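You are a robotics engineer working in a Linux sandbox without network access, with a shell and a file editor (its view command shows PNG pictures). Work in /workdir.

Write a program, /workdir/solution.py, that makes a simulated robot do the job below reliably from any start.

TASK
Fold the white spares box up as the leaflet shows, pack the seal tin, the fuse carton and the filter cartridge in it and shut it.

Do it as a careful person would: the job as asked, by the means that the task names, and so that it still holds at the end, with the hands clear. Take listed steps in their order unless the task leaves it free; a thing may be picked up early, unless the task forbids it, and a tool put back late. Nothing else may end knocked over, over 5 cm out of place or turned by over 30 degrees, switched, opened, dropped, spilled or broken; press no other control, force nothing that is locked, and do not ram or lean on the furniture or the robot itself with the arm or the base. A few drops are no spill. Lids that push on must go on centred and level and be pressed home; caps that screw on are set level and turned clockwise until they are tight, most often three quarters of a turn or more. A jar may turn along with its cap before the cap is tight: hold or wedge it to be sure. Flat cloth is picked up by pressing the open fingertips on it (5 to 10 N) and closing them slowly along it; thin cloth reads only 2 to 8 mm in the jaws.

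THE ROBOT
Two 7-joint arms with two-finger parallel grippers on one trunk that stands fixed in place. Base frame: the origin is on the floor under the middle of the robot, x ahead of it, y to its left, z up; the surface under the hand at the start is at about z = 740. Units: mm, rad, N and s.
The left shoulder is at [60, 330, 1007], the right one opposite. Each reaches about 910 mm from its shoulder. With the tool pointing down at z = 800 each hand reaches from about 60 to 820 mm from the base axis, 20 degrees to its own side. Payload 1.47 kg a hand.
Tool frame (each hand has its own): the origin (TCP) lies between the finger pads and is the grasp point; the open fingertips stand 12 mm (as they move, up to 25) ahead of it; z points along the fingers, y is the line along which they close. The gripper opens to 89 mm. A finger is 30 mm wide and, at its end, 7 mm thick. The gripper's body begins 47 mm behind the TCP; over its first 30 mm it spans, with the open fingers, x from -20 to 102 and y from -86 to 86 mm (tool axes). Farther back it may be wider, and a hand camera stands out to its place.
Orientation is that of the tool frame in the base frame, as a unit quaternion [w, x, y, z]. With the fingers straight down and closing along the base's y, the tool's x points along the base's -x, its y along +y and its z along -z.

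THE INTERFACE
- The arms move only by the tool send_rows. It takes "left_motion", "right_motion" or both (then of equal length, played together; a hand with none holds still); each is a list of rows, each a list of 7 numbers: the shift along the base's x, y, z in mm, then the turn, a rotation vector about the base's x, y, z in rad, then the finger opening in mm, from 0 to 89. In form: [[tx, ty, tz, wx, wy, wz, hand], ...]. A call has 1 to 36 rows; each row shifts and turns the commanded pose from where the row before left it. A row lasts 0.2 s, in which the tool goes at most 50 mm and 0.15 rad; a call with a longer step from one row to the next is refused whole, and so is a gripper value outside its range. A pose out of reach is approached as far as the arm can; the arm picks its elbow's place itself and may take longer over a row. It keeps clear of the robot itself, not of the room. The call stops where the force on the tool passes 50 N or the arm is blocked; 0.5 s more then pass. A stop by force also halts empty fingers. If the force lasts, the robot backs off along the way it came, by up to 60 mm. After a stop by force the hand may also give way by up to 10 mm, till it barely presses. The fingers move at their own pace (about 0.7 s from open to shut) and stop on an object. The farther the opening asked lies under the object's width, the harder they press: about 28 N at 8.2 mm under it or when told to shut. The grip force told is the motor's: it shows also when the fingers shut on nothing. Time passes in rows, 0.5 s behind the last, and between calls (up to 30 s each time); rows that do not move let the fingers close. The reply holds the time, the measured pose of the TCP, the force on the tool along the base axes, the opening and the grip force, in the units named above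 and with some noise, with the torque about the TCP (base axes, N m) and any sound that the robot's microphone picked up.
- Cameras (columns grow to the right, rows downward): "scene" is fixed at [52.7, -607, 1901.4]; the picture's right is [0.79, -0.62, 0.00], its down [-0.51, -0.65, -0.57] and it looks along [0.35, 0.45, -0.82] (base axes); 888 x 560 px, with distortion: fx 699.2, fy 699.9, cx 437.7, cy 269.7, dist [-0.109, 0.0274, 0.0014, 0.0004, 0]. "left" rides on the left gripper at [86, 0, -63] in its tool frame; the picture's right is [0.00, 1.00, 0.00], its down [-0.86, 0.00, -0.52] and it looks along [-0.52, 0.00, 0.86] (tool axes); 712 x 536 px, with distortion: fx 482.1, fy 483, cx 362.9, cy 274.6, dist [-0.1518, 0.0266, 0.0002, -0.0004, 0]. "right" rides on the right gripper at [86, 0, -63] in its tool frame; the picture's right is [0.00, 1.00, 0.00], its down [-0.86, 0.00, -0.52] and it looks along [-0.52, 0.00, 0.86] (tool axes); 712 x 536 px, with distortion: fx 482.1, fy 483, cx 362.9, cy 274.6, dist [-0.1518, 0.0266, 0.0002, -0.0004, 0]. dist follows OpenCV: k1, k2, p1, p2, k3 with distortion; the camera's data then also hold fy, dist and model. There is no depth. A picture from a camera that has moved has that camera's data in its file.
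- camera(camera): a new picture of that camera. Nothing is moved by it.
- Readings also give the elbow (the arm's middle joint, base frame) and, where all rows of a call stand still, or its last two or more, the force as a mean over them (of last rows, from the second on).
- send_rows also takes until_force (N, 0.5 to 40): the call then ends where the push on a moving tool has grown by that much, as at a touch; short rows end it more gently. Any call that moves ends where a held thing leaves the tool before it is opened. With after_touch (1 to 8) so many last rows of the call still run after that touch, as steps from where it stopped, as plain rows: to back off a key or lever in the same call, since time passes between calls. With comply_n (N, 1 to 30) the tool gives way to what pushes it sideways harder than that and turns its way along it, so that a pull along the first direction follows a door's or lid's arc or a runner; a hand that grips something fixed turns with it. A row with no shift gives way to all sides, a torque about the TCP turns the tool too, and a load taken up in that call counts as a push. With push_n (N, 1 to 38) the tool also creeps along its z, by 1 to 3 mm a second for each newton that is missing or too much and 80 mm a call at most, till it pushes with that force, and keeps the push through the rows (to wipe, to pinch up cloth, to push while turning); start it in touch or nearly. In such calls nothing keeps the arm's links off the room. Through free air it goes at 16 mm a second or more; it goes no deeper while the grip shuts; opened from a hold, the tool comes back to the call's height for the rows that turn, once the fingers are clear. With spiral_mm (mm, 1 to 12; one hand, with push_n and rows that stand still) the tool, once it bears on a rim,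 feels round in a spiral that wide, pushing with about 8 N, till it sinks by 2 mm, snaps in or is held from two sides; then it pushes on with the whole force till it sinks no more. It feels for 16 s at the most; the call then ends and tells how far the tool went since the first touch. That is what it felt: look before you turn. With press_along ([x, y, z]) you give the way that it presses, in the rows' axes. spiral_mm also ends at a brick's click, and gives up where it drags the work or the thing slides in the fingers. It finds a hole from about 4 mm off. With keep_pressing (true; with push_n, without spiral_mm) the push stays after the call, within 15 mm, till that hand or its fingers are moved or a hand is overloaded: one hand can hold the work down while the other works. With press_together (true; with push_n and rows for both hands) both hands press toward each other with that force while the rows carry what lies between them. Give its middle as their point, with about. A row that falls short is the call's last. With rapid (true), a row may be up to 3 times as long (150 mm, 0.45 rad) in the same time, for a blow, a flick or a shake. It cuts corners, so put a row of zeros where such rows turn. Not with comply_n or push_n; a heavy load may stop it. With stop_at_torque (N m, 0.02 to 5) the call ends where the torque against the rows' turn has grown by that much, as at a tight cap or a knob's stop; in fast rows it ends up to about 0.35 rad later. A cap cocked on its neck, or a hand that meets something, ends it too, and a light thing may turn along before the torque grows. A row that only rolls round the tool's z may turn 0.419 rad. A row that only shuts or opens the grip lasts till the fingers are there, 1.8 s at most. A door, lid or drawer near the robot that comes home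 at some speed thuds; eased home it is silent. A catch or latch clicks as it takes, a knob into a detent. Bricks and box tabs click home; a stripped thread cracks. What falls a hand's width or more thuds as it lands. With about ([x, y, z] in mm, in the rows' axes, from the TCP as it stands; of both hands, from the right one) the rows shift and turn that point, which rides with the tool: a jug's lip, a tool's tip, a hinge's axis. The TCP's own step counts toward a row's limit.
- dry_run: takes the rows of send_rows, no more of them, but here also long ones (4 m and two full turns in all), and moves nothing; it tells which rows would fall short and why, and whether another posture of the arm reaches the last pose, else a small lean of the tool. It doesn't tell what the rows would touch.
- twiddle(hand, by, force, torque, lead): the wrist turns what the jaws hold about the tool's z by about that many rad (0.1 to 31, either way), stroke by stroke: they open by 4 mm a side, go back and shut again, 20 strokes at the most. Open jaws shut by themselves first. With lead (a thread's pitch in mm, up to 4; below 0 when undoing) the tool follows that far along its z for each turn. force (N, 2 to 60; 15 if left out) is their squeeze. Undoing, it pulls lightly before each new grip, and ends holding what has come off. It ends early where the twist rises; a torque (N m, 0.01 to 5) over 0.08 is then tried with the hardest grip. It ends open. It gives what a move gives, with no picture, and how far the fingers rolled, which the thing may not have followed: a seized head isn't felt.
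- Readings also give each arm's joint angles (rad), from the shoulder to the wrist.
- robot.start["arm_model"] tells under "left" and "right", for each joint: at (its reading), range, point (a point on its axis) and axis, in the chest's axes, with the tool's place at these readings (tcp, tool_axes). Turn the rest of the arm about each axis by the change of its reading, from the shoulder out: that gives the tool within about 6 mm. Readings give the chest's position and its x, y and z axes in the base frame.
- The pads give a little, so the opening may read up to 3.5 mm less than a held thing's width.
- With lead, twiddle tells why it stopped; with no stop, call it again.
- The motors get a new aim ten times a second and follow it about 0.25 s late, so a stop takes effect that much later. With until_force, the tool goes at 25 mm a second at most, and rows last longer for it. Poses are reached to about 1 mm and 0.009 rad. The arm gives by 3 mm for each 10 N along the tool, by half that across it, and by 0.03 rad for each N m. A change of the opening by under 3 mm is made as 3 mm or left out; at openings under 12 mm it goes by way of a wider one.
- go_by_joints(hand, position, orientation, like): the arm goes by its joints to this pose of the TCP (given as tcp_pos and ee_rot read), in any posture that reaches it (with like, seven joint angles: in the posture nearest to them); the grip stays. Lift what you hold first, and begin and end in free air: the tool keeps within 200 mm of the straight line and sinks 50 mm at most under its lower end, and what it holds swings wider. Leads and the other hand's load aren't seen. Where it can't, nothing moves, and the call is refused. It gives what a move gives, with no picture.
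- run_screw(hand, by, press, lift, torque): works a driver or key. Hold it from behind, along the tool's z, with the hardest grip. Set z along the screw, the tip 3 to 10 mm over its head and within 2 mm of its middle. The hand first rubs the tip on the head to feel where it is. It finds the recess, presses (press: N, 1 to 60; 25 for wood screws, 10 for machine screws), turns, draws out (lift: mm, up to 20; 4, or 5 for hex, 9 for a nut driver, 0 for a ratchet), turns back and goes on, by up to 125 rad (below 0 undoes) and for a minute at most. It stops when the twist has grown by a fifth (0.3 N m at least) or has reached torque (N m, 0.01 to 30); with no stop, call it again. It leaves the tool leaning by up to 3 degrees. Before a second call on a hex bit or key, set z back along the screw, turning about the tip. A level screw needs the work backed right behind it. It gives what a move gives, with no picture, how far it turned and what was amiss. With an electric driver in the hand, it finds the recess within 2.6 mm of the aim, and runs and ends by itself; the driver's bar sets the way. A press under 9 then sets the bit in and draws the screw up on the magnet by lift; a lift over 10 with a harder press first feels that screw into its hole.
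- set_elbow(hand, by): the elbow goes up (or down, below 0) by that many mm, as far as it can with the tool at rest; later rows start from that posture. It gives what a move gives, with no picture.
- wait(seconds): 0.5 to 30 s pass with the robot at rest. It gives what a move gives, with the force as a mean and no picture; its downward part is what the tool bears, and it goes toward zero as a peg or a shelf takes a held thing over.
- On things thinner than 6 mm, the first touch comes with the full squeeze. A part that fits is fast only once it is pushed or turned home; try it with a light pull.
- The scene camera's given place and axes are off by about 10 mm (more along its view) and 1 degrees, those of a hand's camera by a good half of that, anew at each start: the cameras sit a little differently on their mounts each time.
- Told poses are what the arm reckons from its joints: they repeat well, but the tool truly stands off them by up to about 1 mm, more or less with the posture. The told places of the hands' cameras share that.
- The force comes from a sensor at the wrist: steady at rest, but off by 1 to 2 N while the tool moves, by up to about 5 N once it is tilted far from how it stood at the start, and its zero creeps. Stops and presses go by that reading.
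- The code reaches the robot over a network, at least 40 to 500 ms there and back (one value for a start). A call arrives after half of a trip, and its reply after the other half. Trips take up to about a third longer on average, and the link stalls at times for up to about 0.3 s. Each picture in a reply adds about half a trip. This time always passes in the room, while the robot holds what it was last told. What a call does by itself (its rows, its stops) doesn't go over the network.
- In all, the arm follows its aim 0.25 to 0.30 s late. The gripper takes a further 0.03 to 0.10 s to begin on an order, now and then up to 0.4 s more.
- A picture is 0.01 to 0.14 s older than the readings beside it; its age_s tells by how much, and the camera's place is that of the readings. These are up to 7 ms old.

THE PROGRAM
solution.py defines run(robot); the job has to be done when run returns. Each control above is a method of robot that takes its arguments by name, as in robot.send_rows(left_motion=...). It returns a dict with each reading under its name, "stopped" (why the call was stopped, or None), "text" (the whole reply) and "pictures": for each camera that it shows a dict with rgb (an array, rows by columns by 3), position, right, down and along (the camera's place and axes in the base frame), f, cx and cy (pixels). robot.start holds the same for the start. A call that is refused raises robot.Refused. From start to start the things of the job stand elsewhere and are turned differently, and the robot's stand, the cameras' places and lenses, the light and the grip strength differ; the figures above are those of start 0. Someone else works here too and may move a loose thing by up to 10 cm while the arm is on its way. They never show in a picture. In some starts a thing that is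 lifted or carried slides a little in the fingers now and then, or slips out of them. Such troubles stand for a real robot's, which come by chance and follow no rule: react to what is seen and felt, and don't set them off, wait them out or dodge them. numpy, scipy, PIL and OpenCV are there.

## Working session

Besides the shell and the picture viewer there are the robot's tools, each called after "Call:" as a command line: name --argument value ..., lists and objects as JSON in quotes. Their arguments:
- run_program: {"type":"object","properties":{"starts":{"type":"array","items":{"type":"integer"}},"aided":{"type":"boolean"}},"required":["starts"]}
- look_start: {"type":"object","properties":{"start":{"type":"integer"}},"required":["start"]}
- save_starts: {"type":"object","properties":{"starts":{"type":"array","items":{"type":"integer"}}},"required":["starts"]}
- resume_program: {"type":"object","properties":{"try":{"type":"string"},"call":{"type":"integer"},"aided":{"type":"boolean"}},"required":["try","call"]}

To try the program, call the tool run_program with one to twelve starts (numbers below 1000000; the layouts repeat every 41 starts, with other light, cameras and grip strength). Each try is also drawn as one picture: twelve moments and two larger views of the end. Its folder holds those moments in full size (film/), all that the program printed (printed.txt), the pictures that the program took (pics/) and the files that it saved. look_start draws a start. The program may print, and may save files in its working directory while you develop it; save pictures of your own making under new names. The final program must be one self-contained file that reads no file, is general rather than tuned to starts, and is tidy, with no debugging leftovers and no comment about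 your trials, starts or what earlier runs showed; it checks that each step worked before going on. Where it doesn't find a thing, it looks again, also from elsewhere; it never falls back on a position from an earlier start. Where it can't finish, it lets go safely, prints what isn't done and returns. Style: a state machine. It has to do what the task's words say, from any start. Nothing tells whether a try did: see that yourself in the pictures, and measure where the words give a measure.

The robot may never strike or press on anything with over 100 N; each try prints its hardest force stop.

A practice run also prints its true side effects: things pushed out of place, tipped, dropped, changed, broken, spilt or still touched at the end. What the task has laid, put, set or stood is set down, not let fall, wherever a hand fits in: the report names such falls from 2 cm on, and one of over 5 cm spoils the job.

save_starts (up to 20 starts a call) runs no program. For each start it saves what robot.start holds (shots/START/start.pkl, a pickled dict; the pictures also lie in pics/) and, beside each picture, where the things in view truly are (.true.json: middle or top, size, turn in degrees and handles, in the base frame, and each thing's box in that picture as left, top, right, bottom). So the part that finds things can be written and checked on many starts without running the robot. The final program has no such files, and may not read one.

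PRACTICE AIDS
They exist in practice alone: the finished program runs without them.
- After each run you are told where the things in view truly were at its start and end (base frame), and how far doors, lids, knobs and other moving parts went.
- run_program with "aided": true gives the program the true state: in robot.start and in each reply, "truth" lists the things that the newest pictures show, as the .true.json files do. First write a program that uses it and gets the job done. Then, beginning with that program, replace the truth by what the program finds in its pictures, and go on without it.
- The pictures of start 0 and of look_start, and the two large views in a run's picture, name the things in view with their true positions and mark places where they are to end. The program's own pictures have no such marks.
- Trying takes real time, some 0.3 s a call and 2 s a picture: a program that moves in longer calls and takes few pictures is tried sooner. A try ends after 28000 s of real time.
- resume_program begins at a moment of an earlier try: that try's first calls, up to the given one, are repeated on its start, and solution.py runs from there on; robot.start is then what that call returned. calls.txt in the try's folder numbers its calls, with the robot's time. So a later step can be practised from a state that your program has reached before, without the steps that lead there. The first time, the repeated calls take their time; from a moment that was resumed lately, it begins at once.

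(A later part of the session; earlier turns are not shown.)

```bash
cd /workdir && cat src/f_job.py
```

```text
# ---------------------------------------------------------------- the job

OTHER = {'left': 'right', 'right': 'left'}
PARKED = {hand: looking_down(430, 420 * OUTWARD[hand], 460, 0, 10) for hand in HANDS}
OVERVIEW = {'left': looking_down(540, 250, 500), 'right': looking_down(540, -170, 500)}
SURVEY = {'left': [looking_down(500, 280, 420, 80, 22), looking_down(520, 90, 420, -80)],
          'right': [looking_down(470, -120, 400, -80, 26), looking_down(500, 70, 420, 80)]}
SEARCH = [('right', -40, 80), ('right', -440, -80), ('right', -260, 80), ('left', 420, 80), ('left', 140, -80)]
HAND_HIGH = np.vstack([patch(-50, 50, -86, 86, pitch=50), patch(50, 115, -20, 20, pitch=40)])
WALLS = np.vstack([patch(-57, -57, -78, 78, pitch=4), patch(62, 62, -78, 78, pitch=4),
                   patch(-57, 62, -78, -78, pitch=4), patch(-57, 62, 78, 78, pitch=4)])
Carried = namedtuple('Carried', 'hand name point heading hang')     # where from, and how far it hangs below the tips


class Job:
    """A state machine: each state is a method that names the next state."""

    # For each state: how often it may be entered, and where to go on after trouble in it.
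    STATES = {
        'survey': (3, 'survey'),
        'inspect_tray': (40, 'inspect_tray'),
        'plan': (40, 'inspect_tray'),
        'make_room': (8, 'inspect_tray'),
        'drag': (14, 'inspect_tray'),
        'pull': (4, 'inspect_tray'),
        'raise_sides': (4, 'inspect_tray'),
        'fold_ears': (3, 'inspect_tray'),
        'raise_front': (4, 'inspect_tray'),
        'roll_front': (4, 'inspect_tray'),
        'pack': (18, 'inspect_tray'),
        'lay_flat': (5, 'inspect_tray'),
        'inspect_lid': (12, 'inspect_lid'),
        'turn_tray': (4, 'inspect_lid'),
        'crease': (4, 'inspect_lid'),
        'raise_lid': (3, 'inspect_lid'),
        'close_lid': (3, 'inspect_shut'),
        'catch_lid': (2, 'inspect_shut'),
        'tuck_lid': (5, 'inspect_shut'),
        'inspect_shut': (8, 'inspect_shut'),
    }

    def __init__(self, robot):
        self.robot, self.arms = robot, Arms(robot)
        self.lenses = {hand: Lens() for hand in HANDS}
        self.box = self.room = self.way = self.needed = self.blocking = self.carried = self.flush = None
        self.flat, self.fold, self.todo = True, 'raise_sides', [-1, 1]
        self.folded = {}                # for flaps that have been lifted: whether their folding went through
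        self.spares, self.askew, self.visits = {}, {}, Counter()
        self.fallen = {}                # for spares that have slipped: the tries left at taking them out of the tray
        self.undone = ['folding the box', 'packing the spares', 'shutting the lid']

    def run(self, state='survey'):
        troubles = Counter()
        while state != 'done':
            self.visits[state] += 1
            limit, after_trouble = self.STATES[state]
            if self.visits[state] > limit or troubles[state] > 4:
                print('Giving up at %s.' % state)
                break
            try:
                state = getattr(self, state)()
            except (Trouble, self.robot.Refused) as trouble:
                print('Trouble in %s: %s' % (state, trouble))
                troubles[state] += 1
                if state in (self.fold, 'crease'):
                    self.room.awkward.append(self.box)
                self.back_off()
                state = after_trouble
        self.back_off()
        print('Not done: %s.' % ', '.join(self.undone) if self.undone else 'The box is folded, packed and shut.')

    def finished(self, step):
        self.undone = [other for other in self.undone if other != step]

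    def back_off(self):
        """Sets down what is carried, lets go of all else and takes the hands clear; one that holds down goes last."""
        arms = self.arms

        def let_go(hand):
            if hand in arms.strain:
                arms.release(hand)
            elif arms.width(hand) > arms.aim[hand].g + 2:
                arms.shift(hand, 0 * Z, min(89, arms.width(hand) + 20), rest=2)
            arms.shift(hand, Z * beyond(TABLE + 75, tip_of(arms.aim[hand])[2]), step=15)

        steps = [self.put_back, *(partial(let_go, hand) for hand in sorted(HANDS, key=arms.strain.__contains__)),
                 lambda: arms.travel(PARKED, over=200), *(partial(arms.settle, h, PARKED[h]) for h in HANDS)]
        for step in steps:
            for hand in HANDS:
                arms.sync(hand)
            with suppress(Trouble, self.robot.Refused):
                step()

    # ---- looking

    def view(self, hand):
        return View(self.robot.camera(camera=hand)['pictures'][hand], self.lenses[hand])

    def look(self, goals, over=130):
        """Takes both hands to these poses, with the arms well set, and gives their views."""
        self.arms.travel(goals, over)
        for hand in HANDS:
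            self.arms.settle(hand, goals[hand])
        return [self.view(hand) for hand in HANDS]

    def watching(self, hand, aside, eye=35, target=35):
        """A look at the box from this hand's side, or from as near to there as the arm reaches with ease."""
        wish = np.maximum(self.box.at(eye, 0, 450) + Y * aside * OUTWARD[hand], (380, -np.inf, 0))
        easy = vec(400, 200 * OUTWARD[hand], wish[2])
        poses = [looking(point, self.box.at(target, 0)) for point in np.linspace(wish, easy, 21)]
        return min(poses, key=lambda pose: beyond(stretch(hand, pose), 590))

    def locate(self, sure, maybe, aside, eye, target):
        """Finds the box by a part that is sure to show; gives both hands' views and which other parts show too."""
        for goals, half in (({h: self.watching(h, aside, eye, target) for h in HANDS}, 140), (OVERVIEW, 280)):
            views = self.look(goals)
            box = fit_box(views, [sure], self.box, (14, 7, 3))
            if showing(views, sure, box) < 0.7:
                box = match_box(views, [sure], self.box.o, half, self.box.deg + np.arange(-48, 49, 3))
                box = fit_box(views, [sure], box, (14, 7, 3))
            if showing(views, sure, box) < 0.7:
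                continue
            parts = [part for part in maybe if showing(views, part, box) > 0.6]
            unfolded = ['front'] * ('inner wall' not in self.folded)
            expected, self.box = self.box, fit_box(views, sorted({sure, *parts, *unfolded}), box, (4, 3))
            if goals is OVERVIEW or np.linalg.norm(self.box.o - expected.o) > 40:
                raise Trouble('the box is not where it was left')
            return views, parts
        raise Trouble('the box is not to be seen')

    def confirm(self, parts, hands=HANDS):
        if any(shifted(self.view(hand), parts, self.box) for hand in hands):
            raise Trouble('the box has moved')

    def spot(self, name, views, middle=vec(520, 0, 0), half=560, floor=0):
        """Notes where a spare shows best in these views; tells whether it does. A fallen one may lie any way up."""
        spare, fallen = SPARES[name], name in self.fallen
        limit = 1.3 if spare.round else 2.2
        looks = [spare, UPTURNED[name]] if fallen and name in UPTURNED else [spare]
        found = [(misfit, place) for view, look in product(views, looks)
                 for misfit, place in view.spares(look, middle, half, floor)
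                 if misfit < limit + 3.5 * fallen and self.room.on_table(place)]
        if found:
            misfit, self.spares[name] = min(found, key=lambda item: item[0])
            self.askew[name] = misfit > limit
        return bool(found)

    def search(self, names):
        """Looks from one place after another until all these spares are found."""
        for hand, y, heading in SEARCH:
            if not names:
                return
            self.arms.travel({hand: looking_down(self.room.edge + 190, y, 410, heading, 27),
                              OTHER[hand]: PARKED[OTHER[hand]]}, over=250)
            views = [self.view(hand)]
            names = [name for name in SPARES if not self.spot(name, views) and name in names]
        if names:
            raise Trouble('not to be seen: ' + ', '.join(names))

    def revisit(self, name, hand, floor=0):
        """Checks a spare's place, and searches if it is gone. Under glare only a little of its colour shows."""
        place, views = self.spares[name], []
        for camera in (hand, OTHER[hand]):
            views.append(self.view(camera))
            if self.spot(name, views[-1:], place.o, 130, floor):
                return True
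        if coloured(views, SPARES[name], place.world(SPARES[name].body) + Z * 20) > 0.08:
            return True
        self.search([name])
        return False

    # ---- handling the spares

    def points_of(self, names):
        return np.vstack([self.spares[name].world(SPARES[name].body) for name in names])

    def grip_for(self, name):
        """The best hand and heading to take a spare with, and the room that the fingers have then."""
        spare, place = SPARES[name], self.spares[name]
        others = self.points_of([other for other in SPARES if other != name])
        if 'folding the box' not in self.undone:
            others = np.vstack([others, self.box.world(WALLS)])
        choices = []
        for hand in HANDS:
            for heading in range(-90, 91, 10) if spare.round else wrap(place.deg + vec(90, -90)):
                room = finger_room(name, place, heading, others)
                cost = beyond(10, room) ** 2 + (heading / 45) ** 2 + beyond(abs(heading), 130)
                cost += 10 * self.room.crowding(place.o[None], Place(*place.o[:2], heading).world(HAND_HIGH))
                reach = stretch(hand, over_spare(place.o, heading, spare.width, 75))
                cost += beyond(reach, 620) ** 2 + 50 * ((place.o[1] - self.box.o[1] - 80) * OUTWARD[hand] < 0)
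                choices.append((cost, hand, heading, room))
        return min(choices)[1:]

    def first_to_take(self, name):
        """This spare, or else the neighbour that leaves the fingers no room at it."""
        if self.grip_for(name)[2] > 2:
            return name
        others = [other for other in SPARES if other != name and not self.packed(other)]
        return min(others, key=lambda other: gap(self.points_of([name]), self.points_of([other])), default=name)

    def take(self, name):
        """Looks at a spare from close by and grips it. Tells whether it was still there."""
        arms, width, place = self.arms, SPARES[name].width, self.spares[name]
        hand, heading, _ = self.grip_for(name)
        arms.travel({hand: over_spare(place.o, heading, width, 75, width + 24),
                     OTHER[hand]: self.watching(OTHER[hand], 280)}, over=100)
        if not self.revisit(name, hand) or np.linalg.norm(self.spares[name].o - place.o) > 12:
            return False
        heading += 0 if SPARES[name].round else wrap(2 * (self.spares[name].deg - place.deg)) / 2
        point = self.spares[name].o
        top, highest, slack = (57, 30, 9) if name in self.fallen else (27, 12, 4.5)
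        arms.go(hand, *(over_spare(point, heading, width, z, width + 12) for z in (70, top)), step=20)
        hang = top - arms.lower(hand, top - 7, top - 10, force=3, step=4)
        if hang > highest:
            raise Trouble('the fingers came down on something')
        arms.shift(hand, 0 * Z, width - 9, rest=3)
        if not -4.5 < arms.width(hand) - width < slack:
            raise Trouble('the %s is not between the fingers' % name)
        self.carried = Carried(hand, name, point, heading, max(7, hang))
        return True

    def carry(self, *stations):
        """Takes the spare through these (point, heading, height of its underside)."""
        hand, name, _, _, hang = self.carried
        width = SPARES[name].width
        why, _ = self.arms.send({hand: [over_spare(point, heading, width, z + hang) for point, heading, z in stations]},
                                step=24, swing=0.12)
        if why:
            self.arms.shift(hand, 0 * Z, rest=1)
        if self.arms.width(hand) < width - 6:
            self.carried, self.fallen[name] = None, 4
            self.spares[name] = Place(*self.arms.pose(hand).p[:2], self.spares[name].deg)
            raise Trouble('the %s slipped out of the fingers' % name)
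        if why:
            raise Trouble('the arm was stopped ' + why)

    def set_down(self, point, heading):
        """Lowers the spare until it stands, and lets go."""
        arms, (hand, name, _, _, hang) = self.arms, self.carried
        width = SPARES[name].width
        self.carry((point, heading, 40))
        if arms.lower(hand, 38 + hang, 33, force=2.5, step=2.5) < 23:
            raise Trouble('the %s came down on something' % name)
        arms.shift(hand, 0 * Z, width + 7, rest=2)
        self.carried, self.spares[name] = None, Place(*point[:2], heading + 90)
        self.fallen.pop(name, None)
        arms.go(hand, *(over_spare(point, heading, width, z, g) for z, g in ((60, width + 7), (90, 89))), step=20)

    def put_back(self):
        if self.carried:
            hand, _, point, heading, _ = self.carried
            self.carry((vec(*self.arms.aim[hand].p[:2], TABLE), heading, 64), (point, heading, 64))
            self.set_down(point, heading)

    def packed(self, name):
        a, l, _ = self.box.local(self.points_of([name])).T
        return a.min() > -52 and a.max() < 60 and abs(l).max() < 72

    def spot_in_tray(self, name):
        """The spare's own place in the tray, or the nearest one that is still free, and the hand's heading there."""
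        spare = SPARES[name]
        others = [other for other in SPARES if other != name]
        others = np.vstack([WALLS, self.box.local(self.points_of(others))])
        spots = np.vstack([[*spare.spot, 0], patch(-30, 38, -48, 48, pitch=4)])
        fingers = patch(-15, 15, -spare.width / 2 - 14, spare.width / 2 + 14, pitch=5)
        choices = []
        for deg in (0, -30, 30, -60, 60, 90):
            room = gap(spots[:, None] + np.vstack([spare.body @ turn(Z, 90).T, fingers]) @ turn(Z, deg).T, others)
            cost = np.linalg.norm(spots - spots[0], axis=1) + 30 * beyond(4, room) + abs(deg) / 3
            choices.append((cost.min(), deg, np.argmin(cost)))
        _, deg, best = min(choices)
        return self.box.world(spots[best]), wrap(2 * (self.box.deg + deg)) / 2

    # ---- folding

    def above(self, flap):
        return flap.above(89 if flap.name in self.folded else 45)

    def fold_flap(self, hand, flap):
        """Folds a flap over, and gives the force without load. One that has been up before is straddled, not lifted."""
        g, free = self.above(flap).g, self.arms.force(hand)
        if flap.name not in self.folded:
            lift_flap(self.arms, hand, flap)
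        self.folded[flap.name] = False
        fold_over(self.arms, hand, flap, g)
        self.folded[flap.name] = True
        return free

    def to_fold(self, name, views, under, least=0.8):
        """Whether a flap's folding was broken off, or it still hides the table at these points."""
        return not self.folded.get(name, True) or bare(views, self.box.world(under)) < least

    def lead(self, hand, on_wall, way, thickness, g):
        """Grips a wall of that thickness, from the opening g, and leads the box through these places."""
        arms = self.arms
        arms.travel({hand: on_wall(self.box, 70, g), OTHER[hand]: self.watching(OTHER[hand], 280)}, over=100)
        self.confirm(('lid',), [OTHER[hand]])
        pinch(arms, hand, on_wall(self.box, 31, g), thickness)
        arms.go(hand, *(on_wall(place, 31, 0) for place in way[:0:-3][::-1]), step=12, swing=0.07)
        unpinch(arms, hand, Z * 40)
        self.box = way[-1]

    # ---- the states

    def survey(self):
        """Finds the blank, the spares and the free table, and learns how the cameras sit."""
        arms = self.arms
        arms.follow({hand: [Pose(vec(400, 260 * OUTWARD[hand], 1130), arms.aim[hand].R, 89)] for hand in HANDS})
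        for hand in HANDS:
            arms.settle(hand, OVERVIEW[hand])
        views = [self.view(hand) for hand in HANDS]
        for hand in HANDS:
            for pose in SURVEY[hand]:
                arms.travel({hand: pose, OTHER[hand]: PARKED[OTHER[hand]]}, over=300)
                views.append(self.view(hand))
        box = match_box(views, FLAT, vec(540, 60, TABLE), 300, range(-180, 180, 4))
        self.box = fit_box(views, FLAT, box, (14, 7, 5, 4, 3), list(self.lenses.values()))
        if np.mean([showing(views, part, self.box) for part in FLAT]) < 0.6:
            raise Trouble('the blank is not to be seen')
        self.room = Room(views, self.box)
        self.search([name for name in SPARES if not self.spot(name, views)])
        self.room.measure(self.spares)
        return 'plan'

    def inspect_tray(self):
        """Looks how far the tray has come, which checks the last step and tells the next one."""
        views, parts = self.locate('lid', ('front', 'sides', 'rim'), 125, -70, 35)
        box, across, unfolded_ear = self.box, {-1: views[:1], 1: views[1:]}, patch(96, 106, 85, 85, 30, 2)
        for name, place in list(self.spares.items()):
            self.spot(name, views, place.o, 150)
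        if self.to_fold('inner wall', views, patch(-138, -130, -60, 60), 0.3):
            sides = [side for side in (-1, 1)
                     if self.to_fold(side_wall(box, side).name, views, patch(-40, 40, side * 104, side * 122))]
            ears = [(side, end) for side in (1, -1) for end in (-1, 1)
                    if self.to_fold((side, end), across[side], unfolded_ear * (end, side, 1), 0.6)]
            self.fold, self.todo = 'raise_sides' if sides else 'fold_ears' if ears else 'raise_front', sides or ears
            self.flat = len(sides) == 2
            return 'plan'
        rolled = 'rim' in parts and bare(views, box.world(patch(-110, -90, -60, 60))) > 0.8
        if not rolled or 'click' not in self.arms.heard:
            self.fold, self.flat = 'roll_front', False
            return 'plan'
        self.finished('folding the box')
        return 'pack'

    def plan(self):
        """Decides whether the next fold can be made where the box lies, and what is in the way."""
        slack = (12 if self.flat else 20) + 2 * beyond(self.visits['drag'], 4) ** 2 + 5 * self.visits['pull'] ** 2
        goal = self.room.place_to_fold(self.box, self.spares, slack)
        self.way = [] if goal is self.box else self.room.way(self.box, goal, BLANK, self.spares, not self.flat)
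        self.needed = np.vstack([goal.world(FOLD_LOW), *(place.world(BLANK) for place in self.way)])
        hits = in_way(self.needed[:, :2], self.spares, 8 if self.flat else 0)
        self.blocking = [name for name, hit in zip(self.spares, hits) if hit]
        if self.blocking:
            return 'make_room'
        return self.fold if not self.way else 'drag' if self.flat else 'pull'

    def make_room(self):
        name = self.first_to_take(self.blocking[0])
        if self.take(name):
            hand, _, point, heading, _ = self.carried
            aside = self.room.spot_aside(hand, name, self.spares, self.needed)
            self.carry((point, heading, 40), (aside, heading, 40))
            self.set_down(aside, heading)
        return 'inspect_tray'

    def drag(self):
        """Slides the flat blank along its way, as far as the wrists can turn with it."""
        way = list(takewhile(lambda place: abs(place.deg - self.way[0].deg) < 62, self.way))
        way = way[:1] + way[:0:-3][::-1]
        middle = Place(*np.mean([numbers(way[0]), numbers(way[-1])], axis=0))
        self.arms.travel(on_blank(middle, way[0], 25), over=130)
        self.confirm(FLAT)
        slide(self.arms, way, partial(on_blank, middle))
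        self.box = Place(*way[-1].o[:2], wrap(way[-1].deg))
        return 'inspect_tray'

    def pull(self):
        """Brings a box that has strayed in folding back by a side that is up."""
        side = 1 if self.folded.get('left side') else -1
        self.lead(HAND_AT[side], partial(on_side_wall, side), self.way, CARD, 50)
        return 'inspect_tray'

    def raise_sides(self):
        for side in self.todo:
            hand, holder, flap = HAND_AT[side], HAND_AT[-side], side_wall(self.box, side)
            self.arms.travel({hand: self.above(flap), holder: over_base(self.box, side)})
            self.confirm(('front', 'lid'))
            hold(self.arms, holder, 26)
            self.fold_flap(hand, flap)
            let_rise(self.arms, hand, flap)
        return 'inspect_tray'

    def fold_ears(self):
        arms, box = self.arms, self.box
        for side, ears in groupby(self.todo, key=lambda ear: ear[0]):
            hand, holder, ends = HAND_AT[side], HAND_AT[-side], [end for _, end in ears]
            arms.travel({hand: over_ear(box, side, ends[0]), holder: over_base(box, side)})
            self.confirm(('front', 'lid'))
            hold(arms, holder, 26)
            for end in ends:
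                arms.travel({hand: over_ear(box, side, end)}, over=75)
                self.folded[side, end] = False
                fold_ear(arms, box, side, end)
                self.folded[side, end] = True
            straighten(arms, box, side)
        return 'inspect_tray'

    def raise_front(self):
        arms, box = self.arms, self.box
        arms.reach_round({'right': self.above(inner_wall(box)), 'left': behind_front(box)})
        self.confirm(('lid',))
        hold(arms, 'left', 28)
        free = self.fold_flap('right', inner_wall(box))
        raise_front_wall(arms, box, free)
        return 'inspect_tray'

    def roll_front(self):
        arms, box = self.arms, self.box
        arms.reach_round({'right': before_front(box), 'left': on_back_ears(box, 80, 89)})
        self.confirm(('lid',), ['left'])
        hold_sides(arms, box)
        roll_inner_wall(arms, box)
        press_tabs(arms, box)
        return 'inspect_tray'

    def pack(self):
        """Puts the next spare in its place. One that fell into the tray stays there only if it cannot be taken."""
        loose = [name for name, tries in self.fallen.items() if tries > 0 and self.grip_for(name)[2] > 2]
        loose += [name for name in SPARES if not self.packed(name)]
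        if not loose:
            self.finished('packing the spares')
            return 'turn_tray'
        name = self.todo = self.first_to_take(loose[0])
        if name in self.fallen:
            self.fallen[name] -= 1
            if self.askew.get(name):
                return 'lay_flat'
        if self.take(name):
            hand, _, point, heading, _ = self.carried
            (spot, turned), way = self.spot_in_tray(name), self.box.o - point
            before = point + unit(way) * beyond(np.linalg.norm(way), 150)
            self.carry((point, heading, 40), (before, heading, 40), (before, heading, 64), (spot, turned, 64))
            self.confirm(('lid',), [OTHER[hand]])
            self.set_down(spot, turned)
            self.revisit(name, hand, CARD)
        return 'pack'

    def lay_flat(self):
        """Takes a spare that has fallen askew to a free place, and lets go of it aslant, so that it settles flat."""
        arms, name = self.arms, self.todo
        if self.take(name):
            hand, _, point, heading, _ = self.carried
            aside = self.room.spot_aside(hand, name, self.spares, self.box.world(FOLD_LOW))
            self.carry((point, heading, 64), (aside, heading, 64), (aside, heading, 40))
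            held = arms.aim[hand]
            arms.go(hand, tip_at(tip_of(held), held.R @ turn(Y, 36), held.g))
            arms.lower(hand, 65, 20, force=2.5, step=2.5)
            self.carried, self.spares[name], self.askew[name] = None, Place(*aside[:2], heading + 90), False
            arms.shift(hand, 0 * Z, SPARES[name].width + 20, rest=3)
            arms.shift(hand, Z * 70, step=15)
        return 'inspect_tray'

    def inspect_lid(self):
        """Looks how far the lid has come, which checks the last step and tells the next one."""
        views, parts = self.locate('rim', ('lid',), 150, 85, 85)
        box = self.box
        if 'lid' in self.folded:
            return 'close_lid'
        if 'lid' in parts and self.room.place_to_shut(box, 25 * self.visits['turn_tray']) is not box:
            return 'turn_tray'
        self.todo = [side for side in (1, -1)
                     if self.to_fold(wing(box, side).name, views, patch(175, 205, side * 100, side * 112))]
        self.todo += [0] * int(self.to_fold('tuck', views, patch(272, 275, -45, 45), 0.5))
        return 'crease' if self.todo else 'raise_lid'

    def turn_tray(self):
        """Takes the tray by its front wall and swings it round, so that both hands reach its lid."""
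        way = self.room.way(self.box, self.room.place_to_shut(self.box), TRAY, {}, gripped=True)
        self.lead('right', on_front_wall, way, 10, 32)
        return 'inspect_lid'

    def crease(self):
        """Folds the wings (sides 1 and -1) and the tuck (0) while the lid still lies flat."""
        arms, box = self.arms, self.box
        flaps = [wing(box, side) if side else tuck(box) for side in self.todo]
        arms.travel({'left': self.above(flaps[0]), 'right': over_lid(box)})
        hold(arms, 'right', 34)
        for side, flap in zip(self.todo, flaps):
            if flap is not flaps[0]:
                arms.travel({'left': self.above(flap)})
            free = self.fold_flap('left', flap)
            if side:
                set_wing(arms, free)
                let_rise(arms, 'left', flap)
            else:
                arms.go('left', flap.pad(30, 45, 15, 45), flap.pad(32, 70, 15, 45), step=14)
        return 'inspect_lid'

    def raise_lid(self):
        arms, box = self.arms, self.box
        arms.travel({'right': on_far_side(box, 70, 32), 'left': on_wing(box, 0, 30, 55)}, over=100)
        pinch(arms, 'right', on_far_side(box, 31, 32), CARD)
        swing_lid(arms, box)
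        self.folded['lid'] = True
        unpinch(arms, 'right', Z * 40)
        return 'inspect_lid'

    def close_lid(self):
        bring_lid_over(self.arms, self.box)
        return 'tuck_lid'

    def catch_lid(self):
        """Gets back to a lid that has stayed part of the way down."""
        astride = astride_lid(self.box, 147)
        goals = {'left': moved(astride, -astride.R[:, 2] * 50), 'right': thumb(self.box, -112, 78, 25)}
        self.arms.travel(goals, over=190)
        self.arms.go('left', astride, step=8)
        return 'tuck_lid'

    def tuck_lid(self):
        tuck_in(self.arms, self.box)
        self.flush = press_lid(self.arms, self.box)
        return 'inspect_shut'

    def inspect_shut(self):
        """A shut lid hides the spares from above, and does not hide the table before the box from behind."""
        views, _ = self.locate('rim', (), 130, -60, 0)
        box = self.box
        inside = box.world(patch(-55, 60, -70, 70, 23, 4))
        if any(coloured(views, SPARES[name], inside) > 0.025 for name in ('fuse carton', 'filter cartridge')):
            return 'close_lid'
        self.arms.travel({'left': looking(box.at(230, 0, 280), box.at(-30, 0, RIM))}, over=200)
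        if not self.flush or bare([self.view('left')], box.world(patch(-77, -75, -60, 60, 54, 5))) < 0.5:
            return 'catch_lid'
        self.finished('shutting the lid')
        return 'done'


def run(robot):
    Job(robot).run()
```

```bash
cd /workdir && cat src/b_see.py src/c_room.py
```

```text
# ---------------------------------------------------------------- the box and the spares

CARD, RIM = 3.0, 51.5                   # thickness of the card, height of the walls

# One half of the box's outline, part by part: its height, and its corners as (a, l).
HALF_OUTLINE = {
    'front': (CARD, [(-171.5, 0), (-171.5, 26), (-174.5, 28), (-174.5, 60), (-171.5, 62), (-171.5, 75), (-124.5, 78)]),
    'sides': (CARD, [(-121.6, 84), (-121.6, 119), (-103, 129), (-65, 129), (-63, 131), (63, 131), (65, 129),
                     (101.5, 129), (120.4, 119), (120.4, 84)]),
    'lid': (CARD, [(124, 84), (132, 94.5), (143, 103.7), (155, 111.2), (169, 118.5), (214.5, 118.5), (230.7, 77),
                   (235, 75), (240, 71), (279.6, 59.7), (279.6, 0)]),
    'rim': (RIM, [(-68.5, 0), (-68.5, 76), (-63, 79.5), (55, 79.5)]),
}
FLAT = ('front', 'sides', 'lid')


def outline(parts, pitch=5):
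    """Points along the outline of these parts, and the outward normals there."""
    points, normals = [], []
    for height, corners in map(HALF_OUTLINE.get, parts):
        corners = [vec(a, l, height) for a, l in corners]
        for p, q in zip(corners, corners[1:]):
            length, way = np.linalg.norm(q - p), unit(q - p)
            for s in np.arange(4, length - 3.9, pitch):
                for mirror in (vec(1, 1, 1), vec(1, -1, 1)):
                    points.append((p + way * s) * mirror)
                    normals.append(np.cross(Z, way) * mirror)
    return np.array(points), np.array(normals)


def patch(a0, a1, l0, l1, z=0, pitch=15):
    """Points that cover a level rectangle, its border included."""
    a, l = (np.linspace(u, v, int(np.ceil(abs(v - u) / pitch)) + 1) for u, v in ((a0, a1), (l0, l1)))
    return np.array([(u, v, z) for u in a for v in l])


def circle(radius, z=0, count=36):
    return np.array([(radius * cos(t), radius * sin(t), z) for t in np.arange(count) * 360 / count])


def disc(radius):
    return np.vstack([circle(radius), circle(radius * 0.7, count=24), circle(radius * 0.4, count=12)])


# width: across the grip; body: points of its footprint; face: the corners of its coloured part;
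# colour: a test of (log red/green, log blue/green); spot: its place in the box.
Spare = namedtuple('Spare', 'width round body face colour spot')
SPARES = {
    'seal tin': Spare(50, True, disc(25), circle(22.5, 20), lambda r, b: (b - r > 0.3) & (b > 0), (-14, 33)),
    'fuse carton': Spare(56, False, patch(-28, 28, -18, 18, pitch=5),
                         np.vstack([patch(-28, 28, -18, 18, z, 60) for z in (0, 20)]),
                         lambda r, b: (b < -0.45) & (abs(r - 0.1) < 0.17), (34, 0)),
    'filter cartridge': Spare(44, True, disc(22), circle(22, 20), lambda r, b: (r < -0.25) & (b < -0.05), (-14, -36)),
}
UPTURNED = {'seal tin': SPARES['seal tin']._replace(face=np.vstack([circle(25), circle(25, 20)]),
                                                    colour=lambda r, b: (abs(r) < 0.06) & (b > -0.07))}


# ---------------------------------------------------------------- seeing

WOOD = vec(0.085, 0, -0.185)            # tint of the table top
CAMERA, CAMERA_TILT = vec(86, 0, -63), 31


def tint(rgb):
    """Log of each colour against the green, which light and shade leave alone."""
    level = np.log(rgb + 20)
    return level - level[..., 1:2]


def warmth(rgb):
    """About 0 on the white card and 1 on the wood."""
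    t = tint(rgb)
    return (t[..., 0] - t[..., 2]) / (WOOD[0] - WOOD[2])


def wooden(rgb):
    return (abs(warmth(rgb) - 1.1) < 0.55) & (abs(tint(rgb)[..., 0] - WOOD[0]) < 0.08) & (rgb[..., 1] > 55)


def looking(eye, target, heading=0):
    """The pose that has the hand's camera at `eye`, looking at `target`."""
    R = axes(target - eye, turn(Z, heading) @ X) @ turn(Y, CAMERA_TILT)
    return Pose(eye - R @ CAMERA, R, 89)


def looking_down(x, y, height, heading=0, tilt=0):
    """The same, for a camera over (x, y) that looks down and by `tilt` back under its hand."""
    eye = vec(x, y, TABLE + height)
    return looking(eye, eye + leaning(turn(Z, heading) @ X, tilt), heading)


def grid(middle, half, pitch):
    """A square of level points; rows run along x and columns along y."""
    steps = np.arange(-half, half + 1e-6, pitch)
    return middle + X * steps[:, None, None] + Y * steps[None, :, None]


class Lens:
    """What has been learnt about a hand's camera: how it sits on its mount, and its colour cast."""

    def __init__(self):
        self.fix, self.gain = np.zeros(6), None


class View:
    """A picture of a hand's camera. The first one of a lens has to show mostly table."""

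    def __init__(self, picture, lens):
        self.lens = lens
        self.focal, self.centre = vec(picture['f'], picture['fy']), vec(picture['cx'], picture['cy'])
        self.dist = vec(*picture['dist'])
        self.told = vec(*picture['position']), axes(picture['along'], vec(*picture['right']))
        rgb = np.asarray(picture['rgb'], np.float32)
        if lens.gain is None:
            upper = cv2.blur(rgb, (5, 5))[:len(rgb) * 2 // 3].reshape(-1, 3)
            warm = warmth(upper)
            low, high = np.percentile(warm, [60, 85])
            lens.gain = np.exp(WOOD - np.median(tint(upper[(warm >= low) & (warm <= high)]), axis=0))
        self.rgb = np.maximum((rgb + 20) * lens.gain - 20, 0).astype(np.float32)

    def camera(self, fix=None):
        fix = self.lens.fix if fix is None else fix
        p, R = self.told
        return p + R @ fix[:3], R @ Rotation.from_rotvec(fix[3:]).as_matrix()

    def sights(self, points):
        """The ways to these points, in the camera's axes."""
        p, R = self.camera()
        local = (points - p) @ R
        return local / np.maximum(local[..., 2:], 1e-3)

    def colours(self, points):
        """The colours in which these points show; not a number where the picture ends."""
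        x, y, _ = np.moveaxis(np.clip(self.sights(points), -2, 2), -1, 0)
        k1, k2, p1, p2, k3 = self.dist
        r2 = x * x + y * y
        radial = 1 + r2 * (k1 + r2 * (k2 + r2 * k3))
        u = self.focal[0] * (x * radial + 2 * p1 * x * y + p2 * (r2 + 2 * x * x)) + self.centre[0]
        v = self.focal[1] * (y * radial + 2 * p2 * x * y + p1 * (r2 + 2 * y * y)) + self.centre[1]
        u[r2 > 1.7] = -9
        u, v = (w.reshape(len(w), -1).astype(np.float32) for w in (u, v))
        return cv2.remap(self.rgb, u, v, cv2.INTER_LINEAR, borderValue=(np.nan,) * 3).reshape(points.shape)

    def against_table(self, box, points, normals):
        """Which points of an outline have the table behind them, rather than the wall that they are the top of."""
        return (np.sum((box.local(self.camera()[0]) - points) * normals, axis=1) <= 0) | (points[:, 2] <= CARD)

    def edges(self, box, points, normals, reach):
        """Which points of an outline have an edge from card to wood within `reach`, and the sights to it."""
        steps = np.arange(-reach - 3, reach + 3.1, 0.5)
        across = normals[:, None, None] * steps[:, None, None]
        along = np.cross(Z, normals)[:, None, None] * np.arange(-2, 3)[:, None]
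        rgb = self.colours(box.world(points[:, None, None] + across + along)).mean(axis=2)
        warm, blue = warmth(rgb), rgb[..., 2]
        drop = np.nan_to_num(-gaussian_filter1d(blue, 1.5, axis=1, order=1, truncate=2.7)[:, 6:-6])
        card = (warm[:, :-12] < 0.4) & (blue[:, :-12] > 0.4 * np.median(self.rgb[::8, ::8, 2]))
        best = np.argmax(drop * (card & (warm[:, 12:] > 0.55)), axis=1)
        found = np.flatnonzero((best > 0) & (best < drop.shape[1] - 1) & self.against_table(box, points, normals))
        before, peak, after = (drop[found, best[found] + i] for i in (-1, 0, 1))
        between = np.clip((before - after) / (2 * (before - 2 * peak + after) - 1e-9), -1, 1)
        offset = steps[6:][best[found]] + 0.5 * between
        return found, self.sights(box.world(points[found] + normals[found] * offset[:, None]))

    def spares(self, spare, middle, half, floor=0):
        """All patches near `middle` that have this spare's colour and shape, as (misfit, place)."""
        pitch = 1 if half < 200 else 2
        level = grid(vec(*middle[:2], TABLE + floor + 20), half, pitch)
        red, _, blue = np.moveaxis(tint(self.colours(level)), -1, 0)
        mask = spare.colour(red, blue).astype(np.uint8)
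        for operation, size in ((cv2.MORPH_CLOSE, 3), (cv2.MORPH_OPEN, 3)):
            mask = cv2.morphologyEx(mask, operation, np.ones((size, size), np.uint8))
        eye, ways = self.camera()[0], circle(1)
        for contour in cv2.findContours(mask, cv2.RETR_EXTERNAL, cv2.CHAIN_APPROX_SIMPLE)[0]:
            if not 700 < cv2.contourArea(cv2.convexHull(contour)) * pitch ** 2 < 4500:
                continue
            rim = level[contour[:, 0, 1], contour[:, 0, 0]]
            extent, centre = (rim @ ways.T).max(axis=0) + pitch / 2, rim.mean(axis=0)
            for deg in [0] if spare.round else range(0, 180, 2):
                rays = Place(*centre[:2], deg).world(spare.face) + Z * floor - eye
                gap = extent - ((eye + rays * (centre[2] - eye[2]) / rays[:, 2:]) @ ways.T).max(axis=0)
                shift = 2 * gap @ ways / len(ways)
                yield np.sqrt(np.mean((gap - ways @ shift) ** 2)), Place(*(centre + shift)[:2], deg)


def bare(views, points):
    """The share of these points behind which some view shows the table."""
    return np.mean(np.any([wooden(view.colours(points)) for view in views], axis=0))


def coloured(views, spare, points):
    """The largest share of these points that a view shows in this spare's colour."""
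    return max(np.mean(spare.colour(*tint(view.colours(points))[:, ::2].T)) for view in views)


def shifted(view, parts, box):
    """Whether the table shows, from above and clear of the side walls, where these parts are thought to lie."""
    points, normals = outline(parts)
    inside = points - normals * 7
    rays = box.local(view.camera()[0]) - inside
    a, l, _ = abs(inside + rays * RIM / rays[:, 2:]).T
    clear = (rays[:, 2] > np.linalg.norm(rays, axis=1) * cos(55)) & ((a > 135) | (l < 65))
    return np.sum(wooden(view.colours(box.world(inside))) & clear) > 7


def match_box(views, parts, middle, half, turns):
    """The place where card inside the outline and wood outside it fit best, to some 5 mm."""
    pitch, margin = 4, 300
    points, normals = outline(parts)
    level = grid(middle + Z * points[0, 2], half + margin, pitch)
    wood = sum(np.nan_to_num(warmth(view.colours(level)).clip(0, 1) - 0.5) for view in views).astype(np.float32)
    best = -np.inf, None
    for deg in turns:
        stamp = np.zeros((2 * margin // pitch + 1,) * 2, np.float32)
        for depth in (-12, -8, -4, 4, 8, 12):
            cells = np.rint(((points + normals * depth) @ turn(Z, deg).T + margin) / pitch).astype(int)
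            np.add.at(stamp, (cells[:, 0], cells[:, 1]), np.sign(depth))
        _, score, _, (col, row) = cv2.minMaxLoc(cv2.matchTemplate(wood, stamp, cv2.TM_CCORR))
        if score > best[0]:
            best = score, Place(middle[0] - half + row * pitch, middle[1] - half + col * pitch, wrap(deg))
    return best[1]


def fit_box(views, parts, box, reaches=(10, 5, 3), lenses=()):
    """Fits the place, and the mounts of `lenses`, to the edges of these parts."""
    points, normals = outline(parts)

    def misfits(x):
        fixes = {lens: x[3 + 6 * i:9 + 6 * i] for i, lens in enumerate(lenses)}
        gaps = []
        for view, (found, sights) in zip(views, edges):
            p, R = view.camera(fixes.get(view.lens))
            rays = sights @ R.T
            hits = p + rays * (TABLE + points[found, 2:] - p[2]) / rays[:, 2:]
            gaps.append(np.sum((Place(*x[:3]).local(hits) - points[found]) * normals[found], axis=1))
        return np.concatenate(gaps)

    x = np.concatenate([[*box.o[:2], box.deg], *(lens.fix for lens in lenses)])
    prior = np.concatenate([x[:3], np.zeros(len(x) - 3)])
    spread = np.concatenate([[30, 30, 10], *([3, 3, 5, 0.007, 0.007, 0.007] for _ in lenses)])
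    for reach in reaches:
        edges = [view.edges(Place(*x[:3]), points, normals, reach) for view in views]
        x = least_squares(lambda x: np.concatenate([misfits(x), (x - prior) / spread]), x, x_scale=spread,
                          loss='soft_l1', f_scale=0.7).x
        for i, lens in enumerate(lenses):
            lens.fix = x[3 + 6 * i:9 + 6 * i]
    return Place(x[0], x[1], wrap(x[2]))


def showing(views, part, box):
    """The share of a part's outline that has an edge in some view, of what could have one."""
    points, normals = outline([part])
    could = np.any([view.against_table(box, points, normals) for view in views], axis=0).sum()
    return len({i for view in views for i in view.edges(box, points, normals, 5)[0]}) / max(could, len(points) / 2)


# ---------------------------------------------------------------- room on the table

# What the box and the fingers take up at the table's level, and what the hands take up above it.
BLANK = outline(FLAT, 14)[0]
TRAY = np.vstack([outline(['lid'], 14)[0], outline(['rim'], 14)[0]])
LID_ROOM = [patch(120, 225, -120, 120), patch(225, 280, -72, 72)]
FOLD_LOW = np.vstack([patch(-195, -120, -80, 80), patch(-135, 135, -142, 142), patch(-25, 25, -160, 160), *LID_ROOM])
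FOLD_HIGH = patch(-200, 220, -240, 240, pitch=25)
SHUT_LOW = np.vstack([patch(-90, 120, -90, 90), patch(165, 215, -148, 148), patch(280, 305, -25, 25), *LID_ROOM])
SHUT_HIGH = np.vstack([patch(-250, 300, -190, 190, pitch=25), patch(300, 400, -110, 110, pitch=25)])
PIVOT = vec(52, 0, 0)                   # the middle of the blank


def spread(points, places):
    """Where the points of a thing lie for each (x, y, deg) of an array of places."""
    x, y, deg = np.moveaxis(np.asarray(places, float)[..., None], -2, 0)
    a, l = points[:, 0], points[:, 1]
    return np.stack([x + a * cos(deg) - l * sin(deg), y + a * sin(deg) + l * cos(deg)], axis=-1)


def numbers(place):
    return vec(*place.o[:2], place.deg)


def gap(points, others):
    """The least distance, seen from above, between two sets of points."""
    return cKDTree(others[:, :2]).query(points[..., :2])[0].min(axis=-1)


def in_way(points, spares, margin=8):
    """For each spare, whether it lies among the points."""
    return np.array([np.linalg.norm(points - place.o[:2], axis=-1).min(axis=-1)
                     < np.linalg.norm(SPARES[name].body, axis=1).max() + margin for name, place in spares.items()])


class Room:
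    """A map of the table top, which tells how far it is to the things that have to be left alone."""

    PITCH = 4

    def __init__(self, views, box):
        self.level = grid(vec(560, 0, TABLE), 720, self.PITCH)
        self.open = np.any([wooden(view.colours(self.level)) for view in views], axis=0)
        self.edge = self.level[np.argmax(self.open.sum(axis=1) * self.PITCH > 250), 0, 0]
        half = [vec(a, l, 0) for part in FLAT for a, l in HALF_OUTLINE[part][1]]
        corners = self.cells(box.world(np.vstack([half, half[::-1] * vec(1, -1, 1)])))
        blank = cv2.fillPoly(np.zeros(self.open.shape, np.uint8), [corners[:, ::-1].astype(np.int32)], 1)
        self.open |= cv2.dilate(blank, np.ones((3, 3), np.uint8)) > 0
        self.to_any = self.to_tall = None
        self.awkward = []               # places of the box where the work has gone wrong

    def cells(self, points):
        return np.rint((points[..., :2] - self.level[0, 0, :2]) / self.PITCH).astype(int).clip(0, len(self.level) - 1)

    def read(self, chart, points):
        cells = self.cells(points)
        return chart[cells[..., 0], cells[..., 1]]

    def on_table(self, place):
        return np.mean(self.read(self.open, place.world(circle(45)))) > 0.4

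    def measure(self, spares):
        """Sorts what else stands on the table: small things are taken to be low, all others to be tall."""
        ahead = self.level[..., 0]
        free = self.open | ((ahead > 185) & (ahead < self.edge + 12))
        for place in spares.values():
            free |= np.linalg.norm(self.level - place.o, axis=-1) < 42
        _, labels, stats, _ = cv2.connectedComponentsWithStats((~free).astype(np.uint8))
        area = stats[labels, cv2.CC_STAT_AREA] * self.PITCH ** 2 * ~free
        self.to_any, self.to_tall = (
            self.PITCH * (distance_transform_edt(area <= least) - distance_transform_edt(area > least))
            for least in (500, 3500))

    def crowding(self, low, high=None, margin=14):
        """A cost that grows as low points come near anything, and high points near tall things."""
        cost = beyond(margin, self.read(self.to_any, low).min(axis=-1)) ** 2
        return cost if high is None else cost + beyond(0, self.read(self.to_tall, high).min(axis=-1)) ** 2 / 25

    def _choose(self, box, ideal, drawback, low, high, poses, spares, slack):
        """The best place near `ideal` for a piece of work; the present one, if it is not much worse."""
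        places = np.array([numbers(box), *((x, y, ideal[2]) for x in self.edge + np.arange(90, 260, 10)
                                           for y in range(-200, 300, 10))])
        taken = spread(low, places)
        cost = self.crowding(taken, spread(high, places)) + self.crowding(taken, margin=30) / 20
        cost += 6 * in_way(taken, spares).sum(axis=0) + drawback(*places.T)
        cost += np.sum((wrap(places - ideal)[:, 2:] / 3) ** 2, axis=1)
        cost += np.sum(((places - ideal)[:, :2] / (25, 60)) ** 2, axis=1)
        cost += 15 * sum(np.linalg.norm(places - numbers(place), axis=1) < 35 for place in self.awkward)
        for hand, pose in poses(Place(0, 0, ideal[2])):
            reach = stretch(hand, moved(pose, places * (1, 1, 0)))
            cost += beyond(reach, 600) ** 2 / 40 + beyond(190, reach) ** 2 / 4
        return box if cost[0] < cost.min() + slack else Place(*places[np.argmin(cost)])

    def place_to_fold(self, box, spares, slack):
        def drawback(x, y, deg):
            """A finger hooks on the table's edge if the blank ends just there; far to the left, the arms meet."""
            depth, left = x - self.edge, y - 150 * sin(deg)
            return beyond(145, depth) ** 2 / 4 + 30 * (abs(depth - 171) < 15) + beyond(left, 165) ** 2 / 10

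        ideal = vec(max(self.edge + 200, 440), np.clip(box.o[1], 40, 120), 0)
        return self._choose(box, ideal, drawback, FOLD_LOW, FOLD_HIGH, fold_poses, spares, slack)

    def place_to_shut(self, box, slack=0):
        def drawback(x, _y, _deg):
            """Nearer than 455 mm, the left arm comes too close to the trunk."""
            return beyond(max(self.edge + 150, 455), x) ** 2 / 4

        return self._choose(box, vec(465, 20, 90), drawback, SHUT_LOW, SHUT_HIGH, shut_poses, {}, slack)

    def way(self, start, goal, shape, spares, gripped=False):
        """Places that lead a shape to the goal, by way of a spot where it turns.

        Only a gripped one may turn as it goes: a card that pivots on one fingertip slips under the other one.
        """
        first, last = (vec(*place.world(PIVOT)[:2], place.deg) for place in (start, goal))
        last[2] = first[2] + wrap(last[2] - first[2])
        ends = [last] if abs(last[2] - first[2]) < 120 else [last, last - Z * 360 * np.sign(last[2] - first[2])]
        spots = [first, last, *patch(self.edge + 100, self.edge + 280, last[1] - 180, last[1] + 120, pitch=20)]
        corners = [[first, (x, y, first[2]), (x, y, end[2]), end] for end in ends for x, y, _ in spots]
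        corners = np.array(corners + [np.linspace(first, last, 4)] * gripped)
        legs = [np.linspace(corners[:, i], corners[:, i + 1], count + 1, axis=1)[:, 1:]
                for i, count in enumerate((10, 30, 10))]
        ways = np.concatenate([corners[:, :1], *legs], axis=1)
        steps = np.linalg.norm(np.diff(ways, axis=1) * (1, 1, 2), axis=-1)
        ways[..., :2] = spread(-PIVOT[None], ways)[..., 0, :]
        taken = spread(shape, ways)
        cost = self.crowding(taken) + self.crowding(taken, margin=35) / 10 + beyond(self.edge + 85, ways[..., 0]) ** 2
        cost = np.sum((cost[:, 1:] + cost[:, :-1] + 3) * steps, axis=1) / 80
        cost += 6 * in_way(taken.reshape(len(ways), -1, 2), spares).sum(axis=0)
        return [Place(*place) for place in ways[np.argmin(cost)]]

    def spot_aside(self, hand, name, spares, needed):
        """The nearest place for a spare where it is out of the way and easy to take again."""
        spots = patch(self.edge + 50, self.edge + 380, -600, 600, pitch=10)[:, None, :2]
        others = np.array([place.o for other, place in spares.items() if other != name])
        cost = self.crowding(spots, margin=90)
        cost += beyond(60, gap(spots, needed)) ** 2 + beyond(95, gap(spots, others)) ** 2
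        cost += beyond(np.linalg.norm(spots[:, 0] - SHOULDER[hand][:2], axis=1), 620) ** 2
        cost += np.linalg.norm(spots[:, 0] - spares[name].o[:2], axis=1) / 10
        return vec(*spots[np.argmin(cost), 0], TABLE)
```

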